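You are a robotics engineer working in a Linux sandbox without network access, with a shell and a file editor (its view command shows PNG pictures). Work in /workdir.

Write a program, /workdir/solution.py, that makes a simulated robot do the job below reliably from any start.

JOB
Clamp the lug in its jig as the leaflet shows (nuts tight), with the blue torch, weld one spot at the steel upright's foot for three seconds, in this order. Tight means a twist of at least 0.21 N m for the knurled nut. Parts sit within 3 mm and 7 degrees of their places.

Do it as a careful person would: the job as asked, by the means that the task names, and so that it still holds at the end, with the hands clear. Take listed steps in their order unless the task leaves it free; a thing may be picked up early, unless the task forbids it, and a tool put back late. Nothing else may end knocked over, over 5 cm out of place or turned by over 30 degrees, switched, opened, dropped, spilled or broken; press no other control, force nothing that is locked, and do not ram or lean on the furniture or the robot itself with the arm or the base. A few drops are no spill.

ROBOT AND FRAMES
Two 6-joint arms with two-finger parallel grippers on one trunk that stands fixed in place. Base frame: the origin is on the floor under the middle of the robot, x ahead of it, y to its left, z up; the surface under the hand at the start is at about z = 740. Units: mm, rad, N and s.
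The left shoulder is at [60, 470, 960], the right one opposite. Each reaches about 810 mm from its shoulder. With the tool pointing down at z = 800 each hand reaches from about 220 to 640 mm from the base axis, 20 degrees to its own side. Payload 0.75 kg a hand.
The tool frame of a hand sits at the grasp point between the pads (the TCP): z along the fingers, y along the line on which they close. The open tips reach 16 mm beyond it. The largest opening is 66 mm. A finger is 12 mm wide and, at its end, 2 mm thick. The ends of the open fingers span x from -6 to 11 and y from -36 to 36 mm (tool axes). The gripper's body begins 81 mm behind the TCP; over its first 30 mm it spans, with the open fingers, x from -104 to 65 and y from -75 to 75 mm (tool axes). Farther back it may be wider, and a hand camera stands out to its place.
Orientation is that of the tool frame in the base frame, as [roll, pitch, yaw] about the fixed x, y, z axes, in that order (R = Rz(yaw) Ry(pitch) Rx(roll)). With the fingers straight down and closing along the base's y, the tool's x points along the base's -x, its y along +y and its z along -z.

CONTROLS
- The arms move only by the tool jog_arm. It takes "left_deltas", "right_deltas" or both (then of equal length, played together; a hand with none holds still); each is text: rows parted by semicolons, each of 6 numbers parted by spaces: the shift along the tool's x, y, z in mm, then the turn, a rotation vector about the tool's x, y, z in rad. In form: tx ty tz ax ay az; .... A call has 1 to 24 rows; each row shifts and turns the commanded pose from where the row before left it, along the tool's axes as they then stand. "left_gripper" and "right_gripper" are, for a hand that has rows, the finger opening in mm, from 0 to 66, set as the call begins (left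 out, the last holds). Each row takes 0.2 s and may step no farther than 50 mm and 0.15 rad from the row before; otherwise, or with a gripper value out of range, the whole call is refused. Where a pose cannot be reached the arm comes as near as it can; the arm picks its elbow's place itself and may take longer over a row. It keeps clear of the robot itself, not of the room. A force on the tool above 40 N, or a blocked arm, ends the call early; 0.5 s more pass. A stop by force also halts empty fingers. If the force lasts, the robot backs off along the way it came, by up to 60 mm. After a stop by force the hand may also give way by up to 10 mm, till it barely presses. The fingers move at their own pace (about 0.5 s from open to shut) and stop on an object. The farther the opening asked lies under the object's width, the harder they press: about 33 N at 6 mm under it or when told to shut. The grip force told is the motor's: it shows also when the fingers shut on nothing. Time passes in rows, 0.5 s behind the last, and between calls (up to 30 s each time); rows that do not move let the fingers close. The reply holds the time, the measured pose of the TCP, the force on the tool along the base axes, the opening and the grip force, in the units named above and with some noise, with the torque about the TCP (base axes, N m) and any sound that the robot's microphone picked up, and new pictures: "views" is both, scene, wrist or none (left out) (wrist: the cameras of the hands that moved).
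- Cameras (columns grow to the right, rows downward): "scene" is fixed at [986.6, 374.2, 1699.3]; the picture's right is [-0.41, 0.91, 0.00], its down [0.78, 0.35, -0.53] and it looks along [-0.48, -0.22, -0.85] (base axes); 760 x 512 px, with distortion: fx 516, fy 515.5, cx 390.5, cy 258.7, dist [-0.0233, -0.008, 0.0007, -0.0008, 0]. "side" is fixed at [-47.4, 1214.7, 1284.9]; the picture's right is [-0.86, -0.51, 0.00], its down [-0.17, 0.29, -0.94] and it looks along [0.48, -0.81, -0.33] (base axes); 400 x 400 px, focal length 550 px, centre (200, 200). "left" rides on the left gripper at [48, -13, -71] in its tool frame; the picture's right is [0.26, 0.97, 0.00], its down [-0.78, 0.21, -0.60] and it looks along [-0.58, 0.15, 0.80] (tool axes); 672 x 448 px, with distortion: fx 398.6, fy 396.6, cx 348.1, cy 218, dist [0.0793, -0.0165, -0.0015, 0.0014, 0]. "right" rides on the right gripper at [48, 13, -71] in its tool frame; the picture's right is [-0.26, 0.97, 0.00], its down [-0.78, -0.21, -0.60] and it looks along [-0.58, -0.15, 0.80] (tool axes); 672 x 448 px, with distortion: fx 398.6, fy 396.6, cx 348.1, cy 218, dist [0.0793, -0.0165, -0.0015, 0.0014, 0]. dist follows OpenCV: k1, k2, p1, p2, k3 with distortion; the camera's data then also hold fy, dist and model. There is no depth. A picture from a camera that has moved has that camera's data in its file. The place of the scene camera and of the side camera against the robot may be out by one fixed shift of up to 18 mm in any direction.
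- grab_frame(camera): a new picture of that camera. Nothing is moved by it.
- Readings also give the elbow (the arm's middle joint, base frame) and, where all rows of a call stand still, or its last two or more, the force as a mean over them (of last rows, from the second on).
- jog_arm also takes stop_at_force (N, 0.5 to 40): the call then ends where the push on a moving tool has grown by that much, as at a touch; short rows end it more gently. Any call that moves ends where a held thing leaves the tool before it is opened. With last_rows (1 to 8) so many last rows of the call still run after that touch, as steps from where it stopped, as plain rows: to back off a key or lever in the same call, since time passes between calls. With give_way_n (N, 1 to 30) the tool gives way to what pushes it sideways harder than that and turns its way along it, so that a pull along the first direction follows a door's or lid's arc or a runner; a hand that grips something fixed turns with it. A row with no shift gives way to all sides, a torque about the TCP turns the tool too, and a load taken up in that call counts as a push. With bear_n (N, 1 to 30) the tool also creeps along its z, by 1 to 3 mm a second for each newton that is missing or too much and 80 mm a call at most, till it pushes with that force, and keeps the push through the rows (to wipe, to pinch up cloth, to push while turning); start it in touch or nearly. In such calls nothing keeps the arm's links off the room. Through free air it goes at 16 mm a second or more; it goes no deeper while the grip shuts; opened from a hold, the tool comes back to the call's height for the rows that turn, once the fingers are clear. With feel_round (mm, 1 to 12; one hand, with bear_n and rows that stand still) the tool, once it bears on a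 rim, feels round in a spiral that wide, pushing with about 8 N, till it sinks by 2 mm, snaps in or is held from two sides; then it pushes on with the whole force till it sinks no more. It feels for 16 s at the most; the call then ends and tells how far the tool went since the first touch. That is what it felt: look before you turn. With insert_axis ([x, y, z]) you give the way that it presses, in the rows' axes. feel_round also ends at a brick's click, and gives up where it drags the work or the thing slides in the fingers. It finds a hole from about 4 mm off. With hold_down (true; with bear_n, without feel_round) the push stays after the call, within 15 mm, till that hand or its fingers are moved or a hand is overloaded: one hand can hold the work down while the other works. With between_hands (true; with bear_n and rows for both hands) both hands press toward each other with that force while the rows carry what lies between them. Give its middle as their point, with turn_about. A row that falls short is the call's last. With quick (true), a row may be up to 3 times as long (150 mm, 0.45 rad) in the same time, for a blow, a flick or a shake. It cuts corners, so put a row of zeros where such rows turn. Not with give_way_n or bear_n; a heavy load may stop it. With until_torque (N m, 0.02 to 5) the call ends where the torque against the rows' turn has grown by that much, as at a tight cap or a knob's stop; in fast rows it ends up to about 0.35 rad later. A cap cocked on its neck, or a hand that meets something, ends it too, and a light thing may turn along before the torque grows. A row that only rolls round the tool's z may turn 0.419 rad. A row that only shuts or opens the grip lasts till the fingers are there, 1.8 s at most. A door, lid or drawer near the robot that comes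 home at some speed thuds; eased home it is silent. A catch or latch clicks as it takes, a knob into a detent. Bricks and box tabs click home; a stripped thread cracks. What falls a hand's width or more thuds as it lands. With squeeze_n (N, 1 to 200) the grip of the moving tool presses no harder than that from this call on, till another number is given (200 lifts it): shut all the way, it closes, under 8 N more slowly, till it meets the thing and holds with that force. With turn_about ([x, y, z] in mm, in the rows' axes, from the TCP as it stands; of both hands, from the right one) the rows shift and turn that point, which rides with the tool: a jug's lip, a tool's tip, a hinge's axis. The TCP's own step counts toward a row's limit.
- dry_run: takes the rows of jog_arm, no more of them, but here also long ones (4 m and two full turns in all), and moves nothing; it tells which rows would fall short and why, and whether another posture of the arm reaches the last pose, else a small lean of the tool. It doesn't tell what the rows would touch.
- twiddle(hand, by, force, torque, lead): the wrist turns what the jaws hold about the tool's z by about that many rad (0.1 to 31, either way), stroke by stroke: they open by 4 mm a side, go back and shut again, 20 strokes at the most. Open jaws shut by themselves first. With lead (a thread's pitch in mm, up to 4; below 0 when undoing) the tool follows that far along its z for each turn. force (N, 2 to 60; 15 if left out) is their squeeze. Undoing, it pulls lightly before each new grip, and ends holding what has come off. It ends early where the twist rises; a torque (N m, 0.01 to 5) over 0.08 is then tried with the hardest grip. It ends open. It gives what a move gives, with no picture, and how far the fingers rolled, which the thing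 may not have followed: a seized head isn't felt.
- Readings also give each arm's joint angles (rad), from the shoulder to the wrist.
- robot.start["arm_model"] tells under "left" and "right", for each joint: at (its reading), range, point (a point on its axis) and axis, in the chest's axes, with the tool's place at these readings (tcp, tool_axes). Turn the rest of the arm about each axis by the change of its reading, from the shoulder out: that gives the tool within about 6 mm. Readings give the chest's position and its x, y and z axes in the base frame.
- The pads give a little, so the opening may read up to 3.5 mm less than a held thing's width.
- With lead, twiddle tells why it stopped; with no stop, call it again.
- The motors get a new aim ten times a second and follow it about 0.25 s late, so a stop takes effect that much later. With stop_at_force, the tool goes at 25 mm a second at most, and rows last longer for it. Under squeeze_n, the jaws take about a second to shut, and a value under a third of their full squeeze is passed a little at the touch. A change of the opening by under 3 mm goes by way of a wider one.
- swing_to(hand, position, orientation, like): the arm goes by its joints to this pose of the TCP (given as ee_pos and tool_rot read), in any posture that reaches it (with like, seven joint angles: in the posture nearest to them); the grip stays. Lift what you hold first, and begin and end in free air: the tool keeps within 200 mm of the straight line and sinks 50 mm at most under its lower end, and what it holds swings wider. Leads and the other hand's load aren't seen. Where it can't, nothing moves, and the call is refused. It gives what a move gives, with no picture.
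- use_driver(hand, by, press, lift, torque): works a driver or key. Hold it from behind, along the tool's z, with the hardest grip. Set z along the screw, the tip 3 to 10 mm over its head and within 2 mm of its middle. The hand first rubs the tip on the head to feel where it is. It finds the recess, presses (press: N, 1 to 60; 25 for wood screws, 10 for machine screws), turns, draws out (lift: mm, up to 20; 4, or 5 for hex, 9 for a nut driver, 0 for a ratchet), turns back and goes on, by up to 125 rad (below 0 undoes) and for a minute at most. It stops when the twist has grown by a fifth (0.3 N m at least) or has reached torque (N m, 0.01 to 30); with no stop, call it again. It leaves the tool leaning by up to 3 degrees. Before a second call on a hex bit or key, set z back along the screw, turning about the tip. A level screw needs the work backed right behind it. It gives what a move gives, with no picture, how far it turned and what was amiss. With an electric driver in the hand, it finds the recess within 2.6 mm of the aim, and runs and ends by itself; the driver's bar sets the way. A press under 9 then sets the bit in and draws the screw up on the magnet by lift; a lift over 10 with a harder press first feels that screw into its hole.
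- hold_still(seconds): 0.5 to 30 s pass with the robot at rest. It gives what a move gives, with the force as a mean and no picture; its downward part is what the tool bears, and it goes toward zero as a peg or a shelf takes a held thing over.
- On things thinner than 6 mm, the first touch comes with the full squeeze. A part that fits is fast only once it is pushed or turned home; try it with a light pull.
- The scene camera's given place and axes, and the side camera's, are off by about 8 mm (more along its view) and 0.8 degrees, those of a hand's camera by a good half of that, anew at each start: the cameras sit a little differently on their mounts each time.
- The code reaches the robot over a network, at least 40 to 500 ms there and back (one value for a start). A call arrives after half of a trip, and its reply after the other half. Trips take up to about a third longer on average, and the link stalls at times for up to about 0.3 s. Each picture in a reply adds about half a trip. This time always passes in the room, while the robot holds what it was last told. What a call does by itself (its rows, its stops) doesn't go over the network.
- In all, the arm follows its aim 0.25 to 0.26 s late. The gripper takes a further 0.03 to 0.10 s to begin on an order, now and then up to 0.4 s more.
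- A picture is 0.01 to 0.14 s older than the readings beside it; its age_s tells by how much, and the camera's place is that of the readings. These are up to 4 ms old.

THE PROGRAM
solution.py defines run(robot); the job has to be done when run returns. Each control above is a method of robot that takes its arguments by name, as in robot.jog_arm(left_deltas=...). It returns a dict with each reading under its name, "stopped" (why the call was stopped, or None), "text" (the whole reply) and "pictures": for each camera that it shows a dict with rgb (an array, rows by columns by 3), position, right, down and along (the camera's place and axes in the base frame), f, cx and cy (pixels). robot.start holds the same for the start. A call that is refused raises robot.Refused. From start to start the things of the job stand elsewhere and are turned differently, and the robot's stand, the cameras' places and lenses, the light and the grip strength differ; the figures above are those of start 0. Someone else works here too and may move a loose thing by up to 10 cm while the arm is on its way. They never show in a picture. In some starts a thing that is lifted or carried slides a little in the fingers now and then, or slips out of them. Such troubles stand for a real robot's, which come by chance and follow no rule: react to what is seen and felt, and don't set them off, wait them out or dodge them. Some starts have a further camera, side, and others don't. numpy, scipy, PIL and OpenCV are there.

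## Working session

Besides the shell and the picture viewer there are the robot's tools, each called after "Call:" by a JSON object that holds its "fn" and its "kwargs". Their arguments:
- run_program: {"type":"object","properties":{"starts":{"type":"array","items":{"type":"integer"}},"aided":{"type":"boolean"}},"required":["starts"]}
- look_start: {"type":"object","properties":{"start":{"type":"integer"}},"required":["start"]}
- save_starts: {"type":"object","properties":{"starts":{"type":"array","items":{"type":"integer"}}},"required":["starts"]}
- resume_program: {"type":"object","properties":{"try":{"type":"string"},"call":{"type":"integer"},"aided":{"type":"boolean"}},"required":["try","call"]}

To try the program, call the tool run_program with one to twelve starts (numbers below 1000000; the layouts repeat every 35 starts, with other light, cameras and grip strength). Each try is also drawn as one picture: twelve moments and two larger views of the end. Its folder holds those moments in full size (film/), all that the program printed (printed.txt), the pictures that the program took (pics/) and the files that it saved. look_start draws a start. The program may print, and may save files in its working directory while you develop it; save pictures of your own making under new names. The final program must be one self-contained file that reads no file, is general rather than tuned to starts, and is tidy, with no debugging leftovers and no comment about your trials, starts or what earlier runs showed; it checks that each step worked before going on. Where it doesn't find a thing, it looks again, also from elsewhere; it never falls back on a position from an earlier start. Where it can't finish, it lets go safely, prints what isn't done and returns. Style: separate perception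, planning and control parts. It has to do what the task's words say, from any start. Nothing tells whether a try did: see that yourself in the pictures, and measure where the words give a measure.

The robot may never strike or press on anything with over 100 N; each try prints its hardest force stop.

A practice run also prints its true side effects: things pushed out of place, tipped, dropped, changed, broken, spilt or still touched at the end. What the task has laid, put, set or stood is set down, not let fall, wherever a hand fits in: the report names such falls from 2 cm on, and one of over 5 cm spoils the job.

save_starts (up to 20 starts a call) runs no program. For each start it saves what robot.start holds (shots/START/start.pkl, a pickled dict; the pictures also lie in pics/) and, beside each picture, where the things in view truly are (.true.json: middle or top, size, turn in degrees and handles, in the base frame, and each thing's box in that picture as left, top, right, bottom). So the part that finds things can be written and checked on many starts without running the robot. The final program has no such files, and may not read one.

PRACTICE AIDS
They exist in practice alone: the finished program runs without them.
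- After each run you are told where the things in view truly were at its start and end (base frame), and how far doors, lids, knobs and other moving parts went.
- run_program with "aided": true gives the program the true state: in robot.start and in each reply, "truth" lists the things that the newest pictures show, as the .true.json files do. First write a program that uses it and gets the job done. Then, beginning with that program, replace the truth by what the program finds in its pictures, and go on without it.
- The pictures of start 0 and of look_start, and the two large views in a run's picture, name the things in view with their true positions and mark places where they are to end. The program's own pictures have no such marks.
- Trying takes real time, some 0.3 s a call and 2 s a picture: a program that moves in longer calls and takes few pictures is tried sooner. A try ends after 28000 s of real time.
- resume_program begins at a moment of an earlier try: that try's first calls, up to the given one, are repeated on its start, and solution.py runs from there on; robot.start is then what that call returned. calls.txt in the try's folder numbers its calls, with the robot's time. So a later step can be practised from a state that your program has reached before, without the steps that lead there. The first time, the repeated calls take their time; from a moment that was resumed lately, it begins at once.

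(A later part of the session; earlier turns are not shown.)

Call:
{"fn": "run_program", "kwargs": {"starts": [1085,1086,1087,1088,1092,1094,1095,1096,1100,1102,1105,1111], "aided": true}}

```text
start 1085: the program ran to its end; ended at 652 s after 354 calls; force stops 0; side effects: none; picture: runs/034_start1085/film.png
truly, at the start (base frame, mm): slotted plate middle [460.0, 435.0, 764.0], turned -123.0 degrees; steel upright middle [572.0, 434.0, 785.0], turned -33.0 degrees; gusset middle [540.0, 383.0, 771.0], turned -123.0 degrees; strap clamp middle [386.0, 138.0, 746.0], turned -137.0 degrees; gusset middle [508.0, 333.0, 771.0], turned -123.0 degrees; strap clamp middle [567.0, 190.0, 746.0], turned 117.0 degrees; knurled nut middle [424.0, -169.0, 749.0], turned -5.0 degrees; knurled nut middle [399.0, -455.0, 749.0], turned -101.0 degrees; blue torch middle [515.0, -261.0, 796.0], turned -90.0 degrees; blue torch trigger middle [515.0, -260.0, 835.0], slid to -0.0 (shut 0.0, open 5.0)
truly, at the end (base frame, mm): slotted plate middle [495.0, 20.0, 764.0], turned 0.0 degrees; steel upright middle [495.0, 14.0, 796.0], turned 180.0 degrees; gusset middle [520.0, 32.0, 782.0], turned 0.0 degrees; strap clamp middle [386.0, 138.0, 746.0], turned -137.0 degrees; gusset middle [560.0, 210.0, 755.0], turned -21.0 degrees; strap clamp middle [589.0, 139.0, 746.0], turned 118.0 degrees; knurled nut middle [424.0, -169.0, 749.0], turned -5.0 degrees; knurled nut middle [399.0, -455.0, 749.0], turned -101.0 degrees; blue torch middle [515.0, -261.0, 796.0], turned -90.0 degrees; blue torch trigger middle [515.0, -260.0, 835.0], slid to -0.0 (shut 0.0, open 5.0); slotted board middle [503.0, 409.0, 750.0], turned -123.0 degrees; leaflet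 middle [806.0, 334.0, 873.0], turned -102.0 degrees; blue torch hose middle [669.0, -411.0, 756.0]
truly, parts that move: blue torch trigger slides from 0 (shut) to 5 (open) mm: -0 at the start, -0 to -0 on the way, -0 at the end; tack welder switch turns from 0 (shut) to 90 (open) degrees: 90 at the start, 90 to 90 on the way, 90 at the end
 878', '0.83 94'] F [ 4. -3.2 -2.1]
353 watch right moved [ 0.03 0.35 -0.02 -0.07 0.01 -0.01] ['0.88 154', '0.81 436', '0.80 46'] F [-3.1 -8.3 -0.5]
353     gusset [25.31 12.11 27.95 -0.08 -0.41 0.23] slip [0. 0. 0. 0. 0. 0.] TRUE [25. 12. 42.] 0.0 0
353 SET gusset True 0.82 140 [ 0.31 -0.19 -0.05 -0.08 -0.41 0.23]
== checkpoint step6 call 354 t=829
ALL DONE
calls 354 pics 143 wait 587 total 829

start 1086: the program ran to its end; ended at 1350 s after 520 calls; force stops 0; side effects: none; picture: runs/034_start1086/film.png
truly, at the start (base frame, mm): slotted plate middle [412.0, 336.0, 764.0], turned -73.0 degrees; steel upright middle [485.0, 422.0, 785.0], turned 17.0 degrees; gusset middle [503.0, 365.0, 771.0], turned -73.0 degrees; strap clamp middle [518.0, 177.0, 746.0], turned 28.0 degrees; gusset middle [521.0, 307.0, 771.0], turned -73.0 degrees; strap clamp middle [596.0, 125.0, 746.0], turned -117.0 degrees; knurled nut middle [381.0, -325.0, 749.0], turned 106.0 degrees; knurled nut middle [458.0, -470.0, 749.0], turned -28.0 degrees; blue torch middle [515.0, -311.0, 796.0], turned -90.0 degrees; blue torch trigger middle [515.0, -310.0, 835.0], slid to -0.0 (shut 0.0, open 5.0); slotted board middle [460.0, 351.0, 750.0], turned -73.0 degrees
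truly, at the end (base frame, mm): slotted plate middle [495.0, -30.0, 764.0], turned 0.0 degrees; steel upright middle [736.0, 143.0, 743.0], turned 57.0 degrees; gusset middle [589.0, 271.0, 743.0], turned 11.0 degrees; strap clamp middle [518.0, 177.0, 746.0], turned 28.0 degrees; gusset middle [520.0, -17.0, 782.0], turned 0.0 degrees; strap clamp middle [596.0, 125.0, 746.0], turned -117.0 degrees; knurled nut middle [381.0, -325.0, 749.0], turned 106.0 degrees; knurled nut middle [458.0, -470.0, 749.0], turned -28.0 degrees; blue torch middle [515.0, -311.0, 796.0], turned -90.0 degrees; blue torch trigger middle [515.0, -310.0, 835.0], slid to -0.0 (shut 0.0, open 5.0); slotted board middle [458.0, 351.0, 750.0], turned -73.0 degrees; leaflet middle [896.0, 162.0, 873.0], turned -104.0 degrees; blue torch hose middle [669.0, -461.0, 756.0]
truly, parts that move: blue torch trigger slides from 0 (shut) to 5 (open) mm: -0 at the start, -0 to -0 on the way, -0 at the end; tack welder switch turns from 0 (shut) to 90 (open) degrees: 90 at the start, 90 to 90 on the way, 90 at the end
8 767', '0.82 126'] F [ 5.6 -4.7 -2.3]
519 watch right moved [ 0.17 0.14 -0.15 0.04 -0.05 0. ] ['0.82 223', '0.86 485', '0.83 68'] F [-3.6 -5.7 0.9]
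519     gusset [24.54 12.65 27.78 0.26 -0.43 0.43] slip [0. 0. 0. 0. 0. 0.] TRUE [25. 13. 42.] 0.0 0
519 SET gusset True 0.82 195 [-0.46 0.35 -0.22 0.26 -0.43 0.43]
== checkpoint step6 call 520 t=1566
ALL DONE
calls 520 pics 192 wait 1058 total 1566

start 1087: the program ran to its end; ended at 659 s after 306 calls; force stops 0; side effects: none; picture: runs/034_start1087/film.png
truly, at the start (base frame, mm): slotted plate middle [529.0, 316.0, 764.0], turned -82.0 degrees; steel upright middle [615.0, 389.0, 785.0], turned 8.0 degrees; gusset middle [624.0, 329.0, 771.0], turned -82.0 degrees; strap clamp middle [574.0, 165.0, 746.0], turned -158.0 degrees; gusset middle [633.0, 270.0, 771.0], turned -82.0 degrees; strap clamp middle [489.0, 80.0, 746.0], turned 160.0 degrees; knurled nut middle [344.0, -206.0, 749.0], turned 81.0 degrees; knurled nut middle [298.0, -400.0, 749.0], turned 178.0 degrees; blue torch middle [465.0, -360.0, 796.0], turned -90.0 degrees; blue torch trigger middle [465.0, -360.0, 835.0], slid to -0.0 (shut 0.0, open 5.0)
truly, at the end (base frame, mm): slotted plate middle [445.0, -80.0, 764.0], turned 0.0 degrees; steel upright middle [658.0, 140.0, 743.0], turned -85.0 degrees; gusset middle [624.0, 329.0, 771.0], turned -82.0 degrees; strap clamp middle [574.0, 165.0, 746.0], turned -158.0 degrees; gusset middle [470.0, -68.0, 782.0], turned 0.0 degrees; strap clamp middle [491.0, 79.0, 746.0], turned 159.0 degrees; knurled nut middle [344.0, -206.0, 749.0], turned 81.0 degrees; knurled nut middle [298.0, -400.0, 749.0], turned 178.0 degrees; blue torch middle [465.0, -360.0, 796.0], turned -90.0 degrees; blue torch trigger middle [465.0, -360.0, 835.0], slid to -0.0 (shut 0.0, open 5.0); slotted board middle [579.0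, 323.0, 750.0], turned -82.0 degrees; blue torch hose middle [620.0, -511.0, 756.0]; leaflet middle [829.0, 201.0, 873.0], turned -88.0 degrees
truly, parts that move: blue torch trigger slides from 0 (shut) to 5 (open) mm: -0 at the start, -0 to -0 on the way, -0 at the end; tack welder switch turns from 0 (shut) to 90 (open) degrees: 90 at the start, 90 to 90 on the way, 90 at the end
 '0.77 650', '0.72 118'] F [ 4.2 -2.6 -3. ]
305 watch right moved [-0.1 0.26 0.48 -0.15 0.04 0.02] ['0.87 232', '0.85 527', '0.73 73'] F [1. 0.4 2.5]
305     gusset [25.12 12.37 27.93 0.53 -0.03 -0.01] slip [0. 0. 0. 0. 0. 0.] TRUE [25. 12. 42.] 0.0 0
305 SET gusset True 0.72 191 [ 0.12 0.07 -0.07 0.53 -0.03 -0.01]
== checkpoint step6 call 306 t=870
ALL DONE
calls 306 pics 114 wait 568 total 870

start 1088: the program ran to its end; ended at 4768 s after 1666 calls; force stops 1, the hardest at 40 N; side effects: none; picture: runs/034_start1088/film.png
truly, at the start (base frame, mm): slotted plate middle [493.0, 375.0, 764.0], turned -82.0 degrees; steel upright middle [579.0, 447.0, 785.0], turned 8.0 degrees; gusset middle [588.0, 388.0, 771.0], turned -82.0 degrees; strap clamp middle [416.0, 175.0, 746.0], turned -29.0 degrees; gusset middle [596.0, 328.0, 771.0], turned -82.0 degrees; strap clamp middle [586.0, 111.0, 746.0], turned -24.0 degrees; knurled nut middle [351.0, -179.0, 749.0], turned 107.0 degrees; knurled nut middle [356.0, -412.0, 749.0], turned 103.0 degrees; blue torch middle [515.0, -310.0, 796.0], turned -90.0 degrees; blue torch trigger middle [515.0, -310.0, 835.0], slid to -0.0 (shut 0.0, open 5.0)
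truly, at the end (base frame, mm): slotted plate middle [495.0, -30.0, 764.0], turned 0.0 degrees; steel upright middle [374.0, 137.0, 767.0], turned -158.0 degrees; gusset middle [520.0, -17.0, 782.0], turned -2.0 degrees; strap clamp middle [415.0, 175.0, 746.0], turned -30.0 degrees; gusset middle [546.0, 271.0, 755.0], turned -83.0 degrees; strap clamp middle [586.0, 111.0, 746.0], turned -24.0 degrees; knurled nut middle [351.0, -179.0, 749.0], turned 107.0 degrees; knurled nut middle [356.0, -412.0, 749.0], turned 103.0 degrees; blue torch middle [515.0, -310.0, 796.0], turned -90.0 degrees; blue torch trigger middle [515.0, -310.0, 835.0], slid to -0.0 (shut 0.0, open 5.0); leaflet middle [779.0, 183.0, 873.0], turned -88.0 degrees; slotted board middle [550.0, 381.0, 750.0], turned -82.0 degrees; blue torch hose middle [670.0, -461.0, 756.0]
truly, parts that move: blue torch trigger slides from 0 (shut) to 5 (open) mm: -0 at the start, -0 to -0 on the way, -0 at the end; tack welder switch turns from 0 (shut) to 90 (open) degrees: 90 at the start, 90 to 90 on the way, 90 at the end
5', '0.75 76'] F [ 4. 3.8 -2.7]
1665 watch left moved [-0.14 -0.14 0.16 0.01 0.03 0.08] ['0.77 210', '0.83 517', '0.87 81'] F [-0.1 -0.7 1.7]
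1665     gusset [25.27 12.42 27.39 0.02 -0.48 -1.13] slip [0. 0. 0. 0. 0. 0.] TRUE [25. 13. 42.] -2.0 0
1665 SET gusset True 0.81 158 [ 0.27 0.12 -0.61 0.02 -0.48 -1.13]
== checkpoint step6 call 1666 t=5055
ALL DONE
calls 1666 pics 666 wait 3681 total 5055

start 1092: the program ran to its end; ended at 859 s after 439 calls; force stops 0; side effects: none; picture: runs/034_start1092/film.png
truly, at the start (base frame, mm): slotted plate middle [451.0, 395.0, 764.0], turned -104.0 degrees; steel upright middle [558.0, 431.0, 785.0], turned -14.0 degrees; gusset middle [544.0, 372.0, 771.0], turned -104.0 degrees; strap clamp middle [468.0, 91.0, 746.0], turned 34.0 degrees; gusset middle [530.0, 314.0, 771.0], turned -104.0 degrees; strap clamp middle [642.0, 51.0, 746.0], turned -53.0 degrees; knurled nut middle [371.0, -327.0, 749.0], turned 152.0 degrees; knurled nut middle [380.0, -402.0, 749.0], turned -22.0 degrees; blue torch middle [515.0, -311.0, 796.0], turned -90.0 degrees; blue torch trigger middle [515.0, -310.0, 835.0], slid to -0.0 (shut 0.0, open 5.0); slotted board middle [499.0, 383.0, 750.0], turned -104.0 degrees
truly, at the end (base frame, mm): slotted plate middle [495.0, -30.0, 764.0], turned 0.0 degrees; steel upright middle [495.0, -36.0, 796.0], turned 180.0 degrees; gusset middle [544.0, 342.0, 779.0], turned -124.0 degrees; strap clamp middle [468.0, 91.0, 746.0], turned 34.0 degrees; gusset middle [520.0, -17.0, 782.0], turned 0.0 degrees; strap clamp middle [642.0, 51.0, 746.0], turned -53.0 degrees; knurled nut middle [371.0, -327.0, 749.0], turned 152.0 degrees; knurled nut middle [380.0, -402.0, 749.0], turned -22.0 degrees; blue torch middle [515.0, -311.0, 796.0], turned -90.0 degrees; blue torch trigger middle [515.0, -310.0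, 835.0], slid to -0.0 (shut 0.0, open 5.0); leaflet middle [850.0, 155.0, 873.0], turned -79.0 degrees; slotted board middle [500.0, 384.0, 750.0], turned -104.0 degrees; blue torch hose middle [669.0, -461.0, 756.0]
truly, parts that move: blue torch trigger slides from 0 (shut) to 5 (open) mm: -0 at the start, -0 to -0 on the way, -0 at the end; tack welder switch turns from 0 (shut) to 90 (open) degrees: 90 at the start, 90 to 90 on the way, 90 at the end
23', '0.81 103'] F [ 0.4 -1.1 -2.7]
438 watch right moved [ 0.14 0.92 -0.07 -0.24 0.06 -0.09] ['0.87 185', '0.82 520', '0.87 54'] F [-5.8 -8. -0.6]
438     gusset [24.89 13.09 27.78 -0.09 -0.07 0.54] slip [0. 0. 0. 0. 0. 0.] TRUE [25. 13. 42.] 0.0 0
438 SET gusset True 0.83 158 [-0.11 0.79 -0.22 -0.09 -0.07 0.54]
== checkpoint step6 call 439 t=1167
ALL DONE
calls 439 pics 181 wait 801 total 1167

start 1094: the program ran to its end; ended at 935 s after 543 calls; force stops 2, the hardest at 40 N; side effects: none; picture: runs/034_start1094/film.png
truly, at the start (base frame, mm): slotted plate middle [491.0, 432.0, 764.0], turned -121.0 degrees; steel upright middle [603.0, 435.0, 785.0], turned -31.0 degrees; gusset middle [573.0, 383.0, 771.0], turned -121.0 degrees; strap clamp middle [456.0, 208.0, 746.0], turned -33.0 degrees; gusset middle [543.0, 331.0, 771.0], turned -121.0 degrees; strap clamp middle [535.0, 187.0, 746.0], turned 109.0 degrees; knurled nut middle [400.0, -100.0, 749.0], turned -173.0 degrees; knurled nut middle [430.0, -233.0, 749.0], turned -32.0 degrees; blue torch middle [565.0, -261.0, 796.0], turned -90.0 degrees; blue torch trigger middle [565.0, -260.0, 835.0], slid to -0.0 (shut 0.0, open 5.0); slotted board middle [534.0, 406.0, 750.0], turned -121.0 degrees
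truly, at the end (base frame, mm): slotted plate middle [545.0, 20.0, 764.0], turned 0.0 degrees; steel upright middle [545.0, 14.0, 796.0], turned 0.0 degrees; gusset middle [569.0, 312.0, 760.0], turned 172.0 degrees; strap clamp middle [456.0, 208.0, 746.0], turned -33.0 degrees; gusset middle [570.0, 33.0, 782.0], turned 1.0 degrees; strap clamp middle [535.0, 187.0, 746.0], turned 109.0 degrees; knurled nut middle [400.0, -100.0, 749.0], turned -173.0 degrees; knurled nut middle [430.0, -233.0, 749.0], turned -32.0 degrees; blue torch middle [565.0, -261.0, 796.0], turned -90.0 degrees; leaflet middle [826.0, 269.0, 873.0], turned -86.0 degrees; blue torch trigger middle [565.0, -260.0, 835.0], slid to -0.0 (shut 0.0, open 5.0); slotted board middle [533.0, 405.0, 750.0], turned -121.0 degrees
truly, parts that move: blue torch trigger slides from 0 (shut) to 5 (open) mm: -0 at the start, -0 to -0 on the way, -0 at the end; tack welder switch turns from 0 (shut) to 90 (open) degrees: 90 at the start, 90 to 90 on the way, 90 at the end
'0.80 979', '0.84 111'] F [ 8.6 -4.7 -3.2]
542 watch right moved [-0. -0.01 -0.02 -0.05 0.01 -0.01] ['0.78 378', '0.81 713', '0.89 45'] F [-0.9 -1.5 0.6]
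542     gusset [24.57 13.24 27.8 0.06 0.02 0.67] slip [0. 0. 0. 0. 0. 0.] TRUE [25. 13. 42.] 1.0 0
542 SET gusset True 0.86 156 [-0.43 0.94 -0.2 0.06 0.02 0.67]
== checkpoint step6 call 543 t=1300
ALL DONE
calls 543 pics 230 wait 904 total 1300

start 1095: the program ran to its end; ended at 801 s after 414 calls; force stops 0; side effects: none; picture: runs/034_start1095/film.png
truly, at the start (base frame, mm): slotted plate middle [511.0, 381.0, 764.0], turned -117.0 degrees; steel upright middle [623.0, 391.0, 785.0], turned -27.0 degrees; gusset middle [597.0, 337.0, 771.0], turned -117.0 degrees; strap clamp middle [490.0, 146.0, 746.0], turned -47.0 degrees; gusset middle [569.0, 284.0, 771.0], turned -117.0 degrees; strap clamp middle [656.0, 155.0, 746.0], turned 14.0 degrees; knurled nut middle [343.0, -355.0, 749.0], turned 151.0 degrees; knurled nut middle [357.0, -493.0, 749.0], turned -8.0 degrees; blue torch middle [515.0, -311.0, 796.0], turned -90.0 degrees; blue torch trigger middle [515.0, -310.0, 835.0], slid to -0.0 (shut 0.0, open 5.0); slotted board middle [556.0, 359.0, 750.0], turned -117.0 degrees
truly, at the end (base frame, mm): slotted plate middle [495.0, -30.0, 764.0], turned 0.0 degrees; steel upright middle [495.0, -36.0, 796.0], turned 0.0 degrees; gusset middle [483.0, 298.0, 751.0], turned -148.0 degrees; strap clamp middle [490.0, 146.0, 746.0], turned -47.0 degrees; gusset middle [520.0, -17.0, 782.0], turned 0.0 degrees; strap clamp middle [656.0, 155.0, 746.0], turned 14.0 degrees; knurled nut middle [343.0, -355.0, 749.0], turned 151.0 degrees; knurled nut middle [357.0, -493.0, 749.0], turned -8.0 degrees; blue torch middle [515.0, -311.0, 796.0], turned -90.0 degrees; blue torch trigger middle [515.0, -310.0, 835.0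], slid to -0.0 (shut 0.0, open 5.0); slotted board middle [556.0, 359.0, 750.0], turned -117.0 degrees; leaflet middle [874.0, 173.0, 873.0], turned -86.0 degrees; blue torch hose middle [669.0, -461.0, 756.0]
truly, parts that move: blue torch trigger slides from 0 (shut) to 5 (open) mm: -0 at the start, -0 to -0 on the way, -0 at the end; tack welder switch turns from 0 (shut) to 90 (open) degrees: 90 at the start, 90 to 90 on the way, 90 at the end
, '0.75 1029', '0.86 124'] F [ 6. -5. -3.1]
413 watch right moved [ 0.01 0.15 0.28 -0.02 0.02 0.05] ['0.85 172', '0.83 518', '0.85 58'] F [-3.9 -8.2 0. ]
413     gusset [25. 12.59 27.83 0.28 -0.04 0.41] slip [0. 0. 0. 0. 0. 0.] TRUE [25. 13. 42.] 0.0 0
413 SET gusset True 0.86 183 [-0. 0.29 -0.17 0.28 -0.04 0.41]
== checkpoint step6 call 414 t=1099
ALL DONE
calls 414 pics 174 wait 726 total 1099

start 1096: the program ran to its end; ended at 6332 s after 1970 calls; force stops 0; side effects: none; picture: runs/034_start1096/film.png
truly, at the start (base frame, mm): slotted plate middle [558.0, 402.0, 764.0], turned -120.0 degrees; steel upright middle [671.0, 406.0, 785.0], turned -30.0 degrees; gusset middle [641.0, 354.0, 771.0], turned -120.0 degrees; strap clamp middle [445.0, 121.0, 746.0], turned -155.0 degrees; gusset middle [612.0, 302.0, 771.0], turned -120.0 degrees; strap clamp middle [584.0, 162.0, 746.0], turned -20.0 degrees; knurled nut middle [466.0, -220.0, 749.0], turned 81.0 degrees; knurled nut middle [384.0, -428.0, 749.0], turned 178.0 degrees; blue torch middle [515.0, -311.0, 796.0], turned -90.0 degrees; blue torch trigger middle [515.0, -310.0, 835.0], slid to -0.0 (shut 0.0, open 5.0); slotted board middle [602.0, 377.0, 750.0], turned -120.0 degrees
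truly, at the end (base frame, mm): slotted plate middle [495.0, -30.0, 764.0], turned 0.0 degrees; steel upright middle [641.0, 359.0, 781.0], turned -57.0 degrees; gusset middle [634.0, 351.0, 774.0], turned -119.0 degrees; strap clamp middle [445.0, 122.0, 746.0], turned -153.0 degrees; gusset middle [460.0, 52.0, 743.0], turned 17.0 degrees; strap clamp middle [584.0, 162.0, 746.0], turned -20.0 degrees; knurled nut middle [466.0, -220.0, 749.0], turned 81.0 degrees; knurled nut middle [384.0, -428.0, 749.0], turned 178.0 degrees; blue torch middle [515.0, -311.0, 796.0], turned -90.0 degrees; blue torch trigger middle [515.0, -310.0, 835.0], slid to -0.0 (shut 0.0, open 5.0); slotted board middle [599.0, 377.0, 750.0], turned -119.0 degrees; blue torch hose middle [669.0, -461.0, 756.0]
truly, parts that move: blue torch trigger slides from 0 (shut) to 5 (open) mm: -0 at the start, -0 to -0 on the way, -0 at the end; tack welder switch turns from 0 (shut) to 90 (open) degrees: 90 at the start, 90 to 90 on the way, 90 at the end
nt trouble call 1963 t=6106
== checkpoint recovered call 1965 t=6112
1965 TROUBLE no hand can bring the gusset to its seat
== checkpoint trouble call 1965 t=6125
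== checkpoint recovered call 1967 t=6133
1967 TROUBLE no hand can bring the gusset to its seat
== checkpoint trouble call 1967 t=6146
GAVE UP [6] no hand can bring the gusset to its seat
ALL DONE
calls 1970 pics 761 wait 4464 total 6155

start 1100: the program ran to its end; ended at 1364 s after 791 calls; force stops 0; side effects: none; picture: runs/034_start1100/film.png
truly, at the start (base frame, mm): slotted plate middle [487.0, 386.0, 764.0], turned -128.0 degrees; steel upright middle [598.0, 375.0, 785.0], turned -38.0 degrees; gusset middle [562.0, 327.0, 771.0], turned -128.0 degrees; strap clamp middle [442.0, 100.0, 746.0], turned 16.0 degrees; gusset middle [526.0, 280.0, 771.0], turned -128.0 degrees; strap clamp middle [393.0, 178.0, 746.0], turned 152.0 degrees; knurled nut middle [324.0, -182.0, 749.0], turned 122.0 degrees; knurled nut middle [298.0, -504.0, 749.0], turned 61.0 degrees; blue torch middle [465.0, -310.0, 796.0], turned -90.0 degrees; blue torch trigger middle [465.0, -310.0, 835.0], slid to -0.0 (shut 0.0, open 5.0); slotted board middle [526.0, 355.0, 750.0], turned -128.0 degrees
truly, at the end (base frame, mm): slotted plate middle [445.0, -30.0, 764.0], turned 0.0 degrees; steel upright middle [445.0, -36.0, 796.0], turned 0.0 degrees; gusset middle [470.0, -17.0, 782.0], turned 0.0 degrees; strap clamp middle [442.0, 100.0, 746.0], turned 16.0 degrees; gusset middle [476.0, 91.0, 749.0], turned 101.0 degrees; strap clamp middle [393.0, 178.0, 746.0], turned 152.0 degrees; knurled nut middle [324.0, -182.0, 749.0], turned 122.0 degrees; knurled nut middle [298.0, -504.0, 749.0], turned 61.0 degrees; blue torch middle [465.0, -310.0, 796.0], turned -90.0 degrees; blue torch trigger middle [465.0, -310.0, 835.0], slid to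 -0.0 (shut 0.0, open 5.0); slotted board middle [527.0, 354.0, 750.0], turned -128.0 degrees; blue torch hose middle [620.0, -461.0, 756.0]; leaflet middle [814.0, 245.0, 873.0], turned -102.0 degrees
truly, parts that move: blue torch trigger slides from 0 (shut) to 5 (open) mm: -0 at the start, -0 to -0 on the way, -0 at the end; tack welder switch turns from 0 (shut) to 90 (open) degrees: 90 at the start, 90 to 90 on the way, 90 at the end
', '0.86 112'] F [ 1.1 -1.7 -3.7]
790 watch right moved [-0.25 0.3 -0.07 -0.08 -0.02 -0.07] ['0.83 189', '0.80 528', '0.84 55'] F [-4.3 -7.4 -1.2]
790     gusset [24.76 13.11 27.81 -0.16 -0.09 0.38] slip [0. 0. 0. 0. 0. 0.] TRUE [25. 13. 42.] 0.0 0
790 SET gusset True 0.85 168 [-0.24 0.81 -0.19 -0.16 -0.09 0.38]
== checkpoint step6 call 791 t=1888
ALL DONE
calls 791 pics 412 wait 1451 total 1888

start 1102: the program ran to its end; ended at 1374 s after 524 calls; force stops 3, the hardest at 43 N; side effects: none; picture: runs/034_start1102/film.png
truly, at the start (base frame, mm): slotted plate middle [457.0, 350.0, 764.0], turned -67.0 degrees; steel upright middle [522.0, 442.0, 785.0], turned 23.0 degrees; gusset middle [545.0, 387.0, 771.0], turned -67.0 degrees; strap clamp middle [310.0, 138.0, 746.0], turned -113.0 degrees; gusset middle [568.0, 331.0, 771.0], turned -67.0 degrees; strap clamp middle [427.0, 191.0, 746.0], turned -99.0 degrees; knurled nut middle [329.0, -168.0, 749.0], turned 115.0 degrees; knurled nut middle [342.0, -290.0, 749.0], turned -162.0 degrees; blue torch middle [465.0, -261.0, 796.0], turned -90.0 degrees; blue torch trigger middle [465.0, -260.0, 835.0], slid to -0.0 (shut 0.0, open 5.0); slotted board middle [503.0, 369.0, 750.0], turned -67.0 degrees
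truly, at the end (base frame, mm): slotted plate middle [445.0, 20.0, 764.0], turned 0.0 degrees; steel upright middle [525.0, 375.0, 762.0], turned 31.0 degrees; gusset middle [539.0, 427.0, 771.0], turned -67.0 degrees; strap clamp middle [310.0, 138.0, 746.0], turned -113.0 degrees; gusset middle [380.0, 345.0, 743.0], turned -4.0 degrees; strap clamp middle [427.0, 191.0, 746.0], turned -99.0 degrees; knurled nut middle [329.0, -168.0, 749.0], turned 115.0 degrees; knurled nut middle [342.0, -290.0, 749.0], turned -162.0 degrees; blue torch middle [465.0, -261.0, 796.0], turned -90.0 degrees; blue torch trigger middle [465.0, -260.0, 835.0], slid to -0.0 (shut 0.0, open 5.0); slotted board middle [497.0, 409.0, 750.0], turned -67.0 degrees; blue torch hose middle [619.0, -411.0, 756.0]
truly, parts that move: blue torch trigger slides from 0 (shut) to 5 (open) mm: -0 at the start, -0 to -0 on the way, -0 at the end; tack welder switch turns from 0 (shut) to 90 (open) degrees: 90 at the start, 90 to 90 on the way, 90 at the end
1 0.06 -0.25] 0.80 129 0.80 129 TRUE [-65. 325.   3.] -4.0 90
517 STOP left stopped in row 4 (left hand): the force on the tool passed its limit at 40 N (the readings are from after the stop); the commanded pose is now the measured one []
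518 TROUBLE the left arm was held up
== checkpoint trouble call 518 t=1516
GAVE UP [6] the left arm was held up
ALL DONE
calls 524 pics 173 wait 995 total 1523

start 1105: the program ran to its end; ended at 7965 s after 2633 calls; force stops 0; side effects: none; picture: runs/034_start1105/film.png
truly, at the start (base frame, mm): slotted plate middle [440.0, 387.0, 764.0], turned -61.0 degrees; steel upright middle [493.0, 486.0, 785.0], turned 29.0 degrees; gusset middle [523.0, 434.0, 771.0], turned -61.0 degrees; strap clamp middle [297.0, 172.0, 746.0], turned -53.0 degrees; gusset middle [553.0, 382.0, 771.0], turned -61.0 degrees; strap clamp middle [543.0, 154.0, 746.0], turned -71.0 degrees; knurled nut middle [336.0, -356.0, 749.0], turned -19.0 degrees; knurled nut middle [370.0, -453.0, 749.0], turned -157.0 degrees; blue torch middle [465.0, -261.0, 796.0], turned -90.0 degrees; blue torch trigger middle [465.0, -260.0, 835.0], slid to -0.0 (shut 0.0, open 5.0)
truly, at the end (base frame, mm): slotted plate middle [439.0, 386.0, 764.0], turned -61.0 degrees; steel upright middle [462.0, 260.0, 767.0], turned -166.0 degrees; gusset middle [531.0, 222.0, 755.0], turned 11.0 degrees; strap clamp middle [297.0, 172.0, 746.0], turned -53.0 degrees; gusset middle [376.0, 297.0, 743.0], turned 90.0 degrees; strap clamp middle [543.0, 154.0, 746.0], turned -71.0 degrees; knurled nut middle [336.0, -356.0, 749.0], turned -19.0 degrees; knurled nut middle [370.0, -453.0, 749.0], turned -157.0 degrees; blue torch middle [465.0, -261.0, 796.0], turned -90.0 degrees; blue torch trigger middle [465.0, -260.0, 835.0], slid to -0.0 (shut 0.0, open 5.0); slotted board middle [483.0, 410.0, 750.0], turned -61.0 degrees; blue torch hose middle [619.0, -411.0, 756.0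]
truly, parts that move: blue torch trigger slides from 0 (shut) to 5 (open) mm: -0 at the start, -0 to -0 on the way, -0 at the end; tack welder switch turns from 0 (shut) to 90 (open) degrees: 90 at the start, 90 to 90 on the way, 90 at the end
t trouble call 2627 t=7951
== checkpoint recovered call 2629 t=7967
2629 TROUBLE no hand can bring the gusset to its seat
== checkpoint trouble call 2629 t=8022
== checkpoint recovered call 2631 t=8036
2631 TROUBLE no hand can bring the gusset to its seat
== checkpoint trouble call 2631 t=8089
GAVE UP [6] no hand can bring the gusset to its seat
ALL DONE
calls 2633 pics 1006 wait 5784 total 8105

start 1111: the program ran to its end; ended at 822 s after 399 calls; force stops 0; side effects: none; picture: runs/034_start1111/film.png
truly, at the start (base frame, mm): slotted plate middle [489.0, 357.0, 764.0], turned -76.0 degrees; steel upright middle [567.0, 438.0, 785.0], turned 14.0 degrees; gusset middle [582.0, 380.0, 771.0], turned -76.0 degrees; strap clamp middle [459.0, 131.0, 746.0], turned 11.0 degrees; gusset middle [597.0, 322.0, 771.0], turned -76.0 degrees; strap clamp middle [556.0, 163.0, 746.0], turned 16.0 degrees; knurled nut middle [598.0, -232.0, 749.0], turned -66.0 degrees; knurled nut middle [412.0, -253.0, 749.0], turned -113.0 degrees; blue torch middle [515.0, -311.0, 796.0], turned -90.0 degrees
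truly, at the end (base frame, mm): slotted plate middle [495.0, -30.0, 764.0], turned 0.0 degrees; steel upright middle [645.0, 413.0, 779.0], turned 12.0 degrees; gusset middle [581.0, 381.0, 771.0], turned -76.0 degrees; strap clamp middle [459.0, 131.0, 746.0], turned 11.0 degrees; gusset middle [520.0, -18.0, 782.0], turned -1.0 degrees; strap clamp middle [556.0, 163.0, 746.0], turned 16.0 degrees; knurled nut middle [598.0, -232.0, 749.0], turned -66.0 degrees; knurled nut middle [412.0, -253.0, 749.0], turned -113.0 degrees; blue torch middle [515.0, -311.0, 796.0], turned -90.0 degrees; blue torch trigger middle [515.0, -310.0, 835.0], slid to -0.0 (shut 0.0, open 5.0); slotted board middle [536.0, 370.0, 750.0], turned -76.0 degrees; leaflet middle [829.0, 191.0, 873.0], turned -98.0 degrees; blue torch hose middle [669.0, -461.0, 756.0]
truly, parts that move: blue torch trigger slides from 0 (shut) to 5 (open) mm: -0 at the start, -0 to -0 on the way, -0 at the end; tack welder switch turns from 0 (shut) to 90 (open) degrees: 90 at the start, 90 to 90 on the way, 90 at the end
85 886', '0.77 70'] F [ 8.7 6.1 -3.4]
398 watch left moved [ 0.04 -0.07 -0.23 -0.06 0. 0.07] ['0.76 205', '0.79 519', '0.77 80'] F [ 1.1 -1.1 2.1]
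398     gusset [24.88 12.48 27.14 0.09 -0.12 -0.05] slip [0. 0. 0. 0. 0. 0.] TRUE [25. 12. 42.] -1.0 0
398 SET gusset True 0.77 150 [-0.12 0.18 -0.86 0.09 -0.12 -0.05]
== checkpoint step6 call 399 t=1072
ALL DONE
calls 399 pics 158 wait 697 total 1072
```

```bash
cd /workdir; for d in runs/034_start*; do echo "--- $d"; grep -E "TROUBLE|DROP|GAVE|MOVE|STOP.*force" $d/printed.txt | sed 's/  */ /g; s/head/h/g; s/lean/l/g; s/camz/c/g' | cut -c1-140 | awk 'NR<=22'; done | cut -c1-140 | head -230
```

```text
--- runs/034_start1085
45 MOVE plate left final 2.5 pinch 0 h -123 l 35 c 0.6 -> h 0 l 35 c 0.6
91 MOVE upright left final 2.5 pinch 0 h -34 l 28 c 0.5 -> h -0 l 28 c 0.5
107 DROP upright [ 89.79 111.12 101.46 -45.32 11.29 101.4 ]
109 TROUBLE the upright slipped out of the fingers
140 MOVE upright left final 9.3 pinch 3 h -76 l 27 c 0.5 -> h -82 l 84 c -0.6
154 TROUBLE the fingers missed the upright
168 MOVE upright left final 10.2 pinch 4 h 12 l 10 c 0.2 -> h -94 l 81 c -0.9
265 MOVE gusset left final 2.9 pinch 0 h 148 l 20 c 0.3 -> h -90 l 20 c 0.3
281 DROP gusset [ 28.74 69.18 154.99 5.07 -5.63 -20.01]
283 TROUBLE the gusset slipped out of the fingers
303 MOVE gusset left final 3.4 pinch 0 h 147 l 28 c -0.5 -> h -90 l 28 c -0.5
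--- runs/034_start1086
33 MOVE plate left final 3.8 pinch 0 h -73 l 45 c 0.7 -> h 0 l 45 c 0.7
81 TROUBLE the plate slipped out of the fingers
97 MOVE upright left final 3.0 pinch 0 h 17 l 45 c 0.7 -> h -0 l 45 c 0.7
114 DROP upright [ 64.8 89.73 122.09 0.99 -3.81 5.95]
116 TROUBLE the upright slipped out of the fingers
407 TROUBLE no hand can bring the upright to its seat
413 TROUBLE no hand can bring the upright to its seat
415 TROUBLE no hand can bring the upright to its seat
417 TROUBLE no hand can bring the upright to its seat
419 TROUBLE no hand can bring the upright to its seat
GAVE UP [5] no hand can bring the upright to its seat
421 MOVE gusset left final 4.0 pinch 0 h -163 l 35 c -0.6 -> h -90 l 35 c -0.6
437 DROP gusset [ 50.7 238.65 98.92 11.96 -4.73 -41.46]
439 TROUBLE the gusset slipped out of the fingers
478 MOVE gusset left final 5.4 pinch 0 h -162 l 35 c -0.6 -> h -90 l 35 c -0.6
--- runs/034_start1087
38 MOVE plate left final 5.9 pinch 1 h -82 l 45 c 0.7 -> h 0 l 45 c 0.7
90 MOVE upright left final 5.6 pinch 0 h 8 l 55 c 0.8 -> h -0 l 55 c 0.8
104 DROP upright [178.9 178.24 136.41 -0.1 -9.36 6.45]
106 TROUBLE the upright slipped out of the fingers
128 TROUBLE no hand can bring the upright to its seat
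134 TROUBLE no hand can bring the upright to its seat
136 TROUBLE no hand can bring the upright to its seat
138 TROUBLE no hand can bring the upright to its seat
140 TROUBLE no hand can bring the upright to its seat
GAVE UP [5] no hand can bring the upright to its seat
142 MOVE gusset left [-133.4 186.52 7.4 0. 0. 13.77] 4.6 pinch 0 h 8 l 28 c 0.5 -> h 104 l 28 c 0.5
156 DROP gusset [ 33.97 234.23 98.36 -14.23 3.66 -31.08]
158 TROUBLE the gusset slipped out of the fingers
249 MOVE gusset left final 4.1 pinch 0 h 68 l 28 c 0.5 -> h -90 l 62 c -0.9
--- runs/034_start1088
37 MOVE plate left final 3.6 pinch 0 h -82 l 45 c 0.7 -> h 0 l 45 c 0.7
91 MOVE upright left [-92.67 110.67 7.4 0. 0. 26.43] 4.7 pinch 0 h 7 l 10 c -0.2 -> h 26 l 10 c -0.2
107 DROP upright [ -9.78 209.17 95.32 0.05 2.21 19.86]
109 TROUBLE the upright slipped out of the fingers
543 TROUBLE not found: upright
730 MOVE upright left final 11.6 pinch 5 h -117 l 12 c 0.2 -> h -86 l 81 c -0.9
743 STOP left stopped in row 7 (left hand): the force on the tool passed its limit at 40 N (the readings are from after the stop); the comma
744 TROUBLE the left arm was held up
1173 TROUBLE not found: upright
1532 TROUBLE no hand can bring the upright to its seat
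1538 TROUBLE no hand can bring the upright to its seat
1540 TROUBLE no hand can bring the upright to its seat
1542 TROUBLE no hand can bring the upright to its seat
1544 TROUBLE no hand can bring the upright to its seat
GAVE UP [5] no hand can bring the upright to its seat
1546 MOVE gusset left [-82.9 94.15 7.4 0. 0. -58.36] 4.7 pinch 0 h 8 l 28 c 0.5 -> h 32 l 28 c 0.5
1557 DROP gusset [ 93.12 311.08 94.48 -1.85 1.37 -79.82]
1559 TROUBLE the gusset slipped out of the fingers
1582 MOVE gusset left [-68.49 99.66 7.4 0. 0. -58.23] 5.0 pinch 0 h 8 l 27 c 0.5 -> h 32 l 28 c 0.5
1614 MOVE gusset right final 2.7 pinch 0 h 31 l 35 c 0.6 -> h 90 l 35 c 0.6
--- runs/034_start1092
32 MOVE plate left final 3.9 pinch 0 h -104 l 45 c 0.7 -> h 0 l 45 c 0.7
96 MOVE upright left [-100.36 130. 7.4 0. 0. 34.14] 4.7 pinch 0 h -14 l 0 c 0.0 -> h 34 l 0 c -0.0
109 DROP upright [ 45.4 371.58 92.46 0.2 0.74 -2.67]
111 TROUBLE the upright slipped out of the fingers
169 MOVE upright left [-107.82 133.93 7.4 0. 0. 82.34] 4.7 pinch 0 h -2 l 0 c -0.0 -> h -98 l 0 c 0.0
196 MOVE upright right final 2.5 pinch 0 h 83 l 35 c 0.6 -> h -0 l 35 c 0.6
246 MOVE gusset left [-45.14 154.39 7.4 0. 0. 95.64] 5.2 pinch 0 h -14 l 0 c 0.0 -> h -174 l 0 c -0.0
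260 DROP gusset [ 47.84 370.26 97.44 0.81 0.02 -123.62]
262 TROUBLE the gusset slipped out of the fingers
322 MOVE gusset left [ 19.2 220.45 7.4 0. 0. 127.03] 5.3 pinch 0 h -12 l 10 c -0.2 -> h -143 l 10 c -0.2
354 MOVE gusset left final 3.0 pinch 0 h 36 l 45 c 0.7 -> h -90 l 45 c 0.7
--- runs/034_start1094
38 MOVE plate left final 3.0 pinch 0 h -120 l 41 c 0.7 -> h 0 l 41 c 0.7
113 MOVE upright left final 2.6 pinch 0 h -30 l 56 c 0.8 -> h -0 l 55 c 0.8
128 DROP upright [ 28.65 64.29 121.41 -54.9 22.43 55.23]
130 TROUBLE the upright slipped out of the fingers
148 MOVE upright left [-94.33 285.82 3. 82.87 -41.55 -41.55] 17.0 pinch 4 h 162 l 6 c -0.1 -> h -122 l 10 c 0.2
184 MOVE upright left final 11.3 pinch 5 h 17 l 10 c 0.2 -> h -86 l 81 c -0.9
201 STOP left stopped in row 5 (left hand): the force on the tool passed its limit at 40 N (the readings are from after the stop); the comma
202 TROUBLE the left arm was held up
216 MOVE upright left final 11.9 pinch 5 h 14 l 10 c 0.2 -> h -86 l 81 c -0.9
232 STOP left stopped in row 7 (left hand): the force on the tool passed its limit at 40 N (the readings are from after the stop); the comma
233 TROUBLE the left arm was held up
247 MOVE upright left final 11.7 pinch 4 h 53 l 10 c 0.2 -> h -94 l 81 c -0.9
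414 MOVE gusset left [-37.76 238.94 7.4 0. 0. 146.88] 6.0 pinch 0 h -29 l 20 c 0.3 -> h -123 l 20 c 0.3
427 DROP gusset [ 2.17 302.52 92.02 -1.07 6.47 -162.33]
429 TROUBLE the gusset slipped out of the fingers
465 MOVE gusset left [-100.02 289.68 7.4 0. 0. 144.86] 6.1 pinch 0 h 149 l 10 c 0.2 -> h 55 l 10 c 0.2
494 MOVE gusset left final 3.9 pinch 0 h 56 l 49 c 0.8 -> h -90 l 49 c 0.8
--- runs/034_start1095
41 MOVE plate left final 3.7 pinch 0 h -117 l 45 c 0.7 -> h 0 l 45 c 0.7
91 MOVE upright left final 3.0 pinch 0 h -27 l 56 c 0.8 -> h -0 l 55 c 0.8
105 DROP upright [141.84 294. 150.78 59.85 -13.99 -90.41]
107 TROUBLE the upright slipped out of the fingers
203 MOVE upright left final 9.8 pinch 3 h 104 l 10 c -0.2 -> h -82 l 84 c 0.6
264 MOVE gusset left [-69.62 198.41 7.4 0. 0. 137.26] 5.3 pinch 0 h -26 l 20 c 0.3 -> h -133 l 20 c 0.3
279 DROP gusset [ 3.32 254.77 110.55 0.65 -8.72 178.57]
281 TROUBLE the gusset slipped out of the fingers
302 MOVE gusset left [-137.12 265.79 7.4 0. 0. 153.7 ] 5.4 pinch 0 h -27 l 20 c -0.3 -> h -116 l 20 c -0.3
331 MOVE gusset left final 3.1 pinch 0 h 63 l 49 c 0.8 -> h -90 l 49 c 0.8
--- runs/034_start1096
31 MOVE plate left [-129.08 155.5 0. 0. 0. 81.51] 4.9 pinch 0 h 60 l 20 c 0.3 -> h -98 l 20 c 0.3
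60 MOVE plate right final 2.8 pinch 0 h 82 l 35 c 0.6 -> h 0 l 35 c 0.6
110 MOVE upright left final 2.8 pinch 0 h -30 l 55 c 0.8 -> h -0 l 55 c 0.8
124 DROP upright [176.98 404.59 145.64 19.69 -1.32 -49.34]
126 TROUBLE the upright slipped out of the fingers
554 TROUBLE not found: upright
978 TROUBLE not found: upright
1425 TROUBLE not found: upright
1786 TROUBLE no hand can bring the upright to its seat
1792 TROUBLE no hand can bring the upright to its seat
1794 TROUBLE no hand can bring the upright to its seat
1796 TROUBLE no hand can bring the upright to its seat
1798 TROUBLE no hand can bring the upright to its seat
GAVE UP [5] no hand can bring the upright to its seat
1800 MOVE gusset left [-73.52 93.53 7.4 0. 0. -61.38] 4.7 pinch 0 h -30 l 28 c 0.5 -> h 29 l 28 c 0.5
1802 TROUBLE the gusset has moved
1918 MOVE gusset left [-77.24 91.73 7.4 0. 0. -56.09] 4.8 pinch 0 h -29 l 28 c 0.5 -> h 34 l 28 c 0.5
1933 DROP gusset [-20.11 139.77 101.17 -23.26 -21.62 17.13]
1935 TROUBLE the gusset slipped out of the fingers
1955 TROUBLE no hand can bring the gusset to its seat
1961 TROUBLE no hand can bring the gusset to its seat
1963 TROUBLE no hand can bring the gusset to its seat
--- runs/034_start1100
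33 MOVE plate left final 3.2 pinch 0 h -128 l 20 c 0.3 -> h 0 l 20 c 0.3
72 MOVE upright left final 2.5 pinch 0 h -38 l 49 c 0.8 -> h -0 l 49 c 0.8
87 DROP upright [154.43 382.05 130.83 12.35 -1.58 -53.56]
89 TROUBLE the upright slipped out of the fingers
122 MOVE upright left final 9.5 pinch 4 h 22 l 10 c 0.2 -> h -94 l 81 c -0.9
287 MOVE gusset left final 4.2 pinch 0 h 142 l 20 c -0.3 -> h -90 l 20 c -0.3
308 DROP gusset [ 46.24 122.91 151.76 12.33 21.41 79.2 ]
310 TROUBLE the gusset slipped out of the fingers
337 MOVE gusset left [-109.2 99.37 7.4 0. 0. -9.89] 4.7 pinch 0 h -38 l 20 c 0.3 -> h 80 l 20 c 0.3
369 MOVE gusset left final 2.5 pinch 0 h -100 l 35 c 0.6 -> h -90 l 35 c 0.6
610 TROUBLE the gusset does not go down onto its place
632 MOVE gusset left final 2.5 pinch 0 h -10 l 49 c 0.8 -> h -90 l 49 c 0.8
--- runs/034_start1102
38 MOVE plate left final 2.4 pinch 0 h -67 l 35 c 0.6 -> h 0 l 35 c 0.6
90 MOVE upright left final 2.5 pinch 0 h 22 l 20 c 0.3 -> h -0 l 20 c 0.3
105 TROUBLE the upright slipped out of the fingers
118 MOVE upright left final 3.1 pinch 0 h -38 l 19 c -0.2 -> h -0 l 10 c -0.2
129 DROP upright [ 102.6 316. 102.07 -2.78 -19.39 -165.47]
131 TROUBLE the upright slipped out of the fingers
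238 TROUBLE no hand can bring the upright to its seat
244 TROUBLE no hand can bring the upright to its seat
246 TROUBLE no hand can bring the upright to its seat
248 TROUBLE no hand can bring the upright to its seat
250 TROUBLE no hand can bring the upright to its seat
GAVE UP [5] no hand can bring the upright to its seat
252 MOVE gusset left [-51.34 260.56 7.4 0. 0. 156.55] 4.6 pinch 0 h 22 l 40 c 0.6 -> h -113 l 41 c 0.7
267 DROP gusset [-40.23 290.29 122.94 -23.55 -12.88 121.24]
269 TROUBLE the gusset slipped out of the fingers
290 MOVE gusset left [-46.37 282.81 7.4 0. 0. 10.33] 4.8 pinch 0 h 23 l 49 c 0.8 -> h 100 l 49 c 0.8
292 TROUBLE the gusset has moved
308 MOVE gusset left final 4.1 pinch 0 h -109 l 16 c -0.2 -> h -90 l 10 c -0.2
324 STOP left stopped in row 10 (left hand): the force on the tool passed its limit at 41 N (the readings are from after the stop); the comm
325 TROUBLE the left arm was held up
330 TROUBLE the left arm was held up
335 TROUBLE the left arm was held up
--- runs/034_start1105
44 MOVE plate left final 2.4 pinch 0 h -61 l 34 c 0.6 -> h 0 l 35 c 0.6
53 TROUBLE the fingers missed the plate
69 MOVE plate left final 2.5 pinch 0 h -61 l 28 c 0.5 -> h 0 l 28 c 0.5
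83 TROUBLE the fingers missed the plate
97 MOVE plate left final 2.7 pinch 0 h -61 l 45 c 0.7 -> h 0 l 45 c 0.7
109 TROUBLE the fingers missed the plate
131 MOVE plate left final 2.7 pinch 0 h -62 l 27 c 0.5 -> h 0 l 28 c 0.5
146 TROUBLE the fingers missed the plate
160 MOVE plate left final 2.6 pinch 0 h -61 l 41 c 0.7 -> h 0 l 41 c 0.7
172 TROUBLE the fingers missed the plate
GAVE UP [0] the fingers missed the plate
178 MOVE upright left final 2.5 pinch 0 h 29 l 48 c 0.7 -> h -0 l 49 c 0.8
194 DROP upright [101.28 258.15 115.12 0.97 -2.06 16.85]
196 TROUBLE the upright slipped out of the fingers
630 TROUBLE not found: upright
1063 TROUBLE not found: upright
1489 TROUBLE not found: upright
1925 TROUBLE not found: upright
2269 TROUBLE no hand can bring the upright to its seat
2275 TROUBLE no hand can bring the upright to its seat
2277 TROUBLE no hand can bring the upright to its seat
2279 TROUBLE no hand can bring the upright to its seat
--- runs/034_start1111
43 MOVE plate left final 3.9 pinch 0 h -76 l 49 c 0.8 -> h 0 l 49 c 0.8
95 MOVE upright left final 3.2 pinch 0 h 14 l 49 c 0.8 -> h -0 l 49 c 0.8
106 DROP upright [103.05 430.34 107.09 1.06 -2.65 13.91]
108 TROUBLE the upright slipped out of the fingers
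208 MOVE upright left final 11.4 pinch 4 h -76 l 7 c 0.1 -> h -94 l 81 c -0.9
214 TROUBLE the upright has moved
227 TROUBLE no hand can bring the upright to its seat
233 TROUBLE no hand can bring the upright to its seat
235 TROUBLE no hand can bring the upright to its seat
237 TROUBLE no hand can bring the upright to its seat
239 TROUBLE no hand can bring the upright to its seat
GAVE UP [5] no hand can bring the upright to its seat
241 MOVE gusset left [-85.99 113.2 7.4 0. 0. -51.06] 4.7 pinch 0 h 14 l 28 c 0.5 -> h 39 l 28 c 0.5
253 DROP gusset [ 77.16 297.73 92.45 -1.8 1.73 -71.27]
255 TROUBLE the gusset slipped out of the fingers
278 MOVE gusset left [-83.39 87.26 7.4 0. 0. -60.29] 4.9 pinch 0 h 17 l 29 c 0.5 -> h 30 l 28 c 0.5
311 MOVE gusset right final 3.0 pinch 0 h 29 l 28 c 0.5 -> h 90 l 28 c 0.5
```

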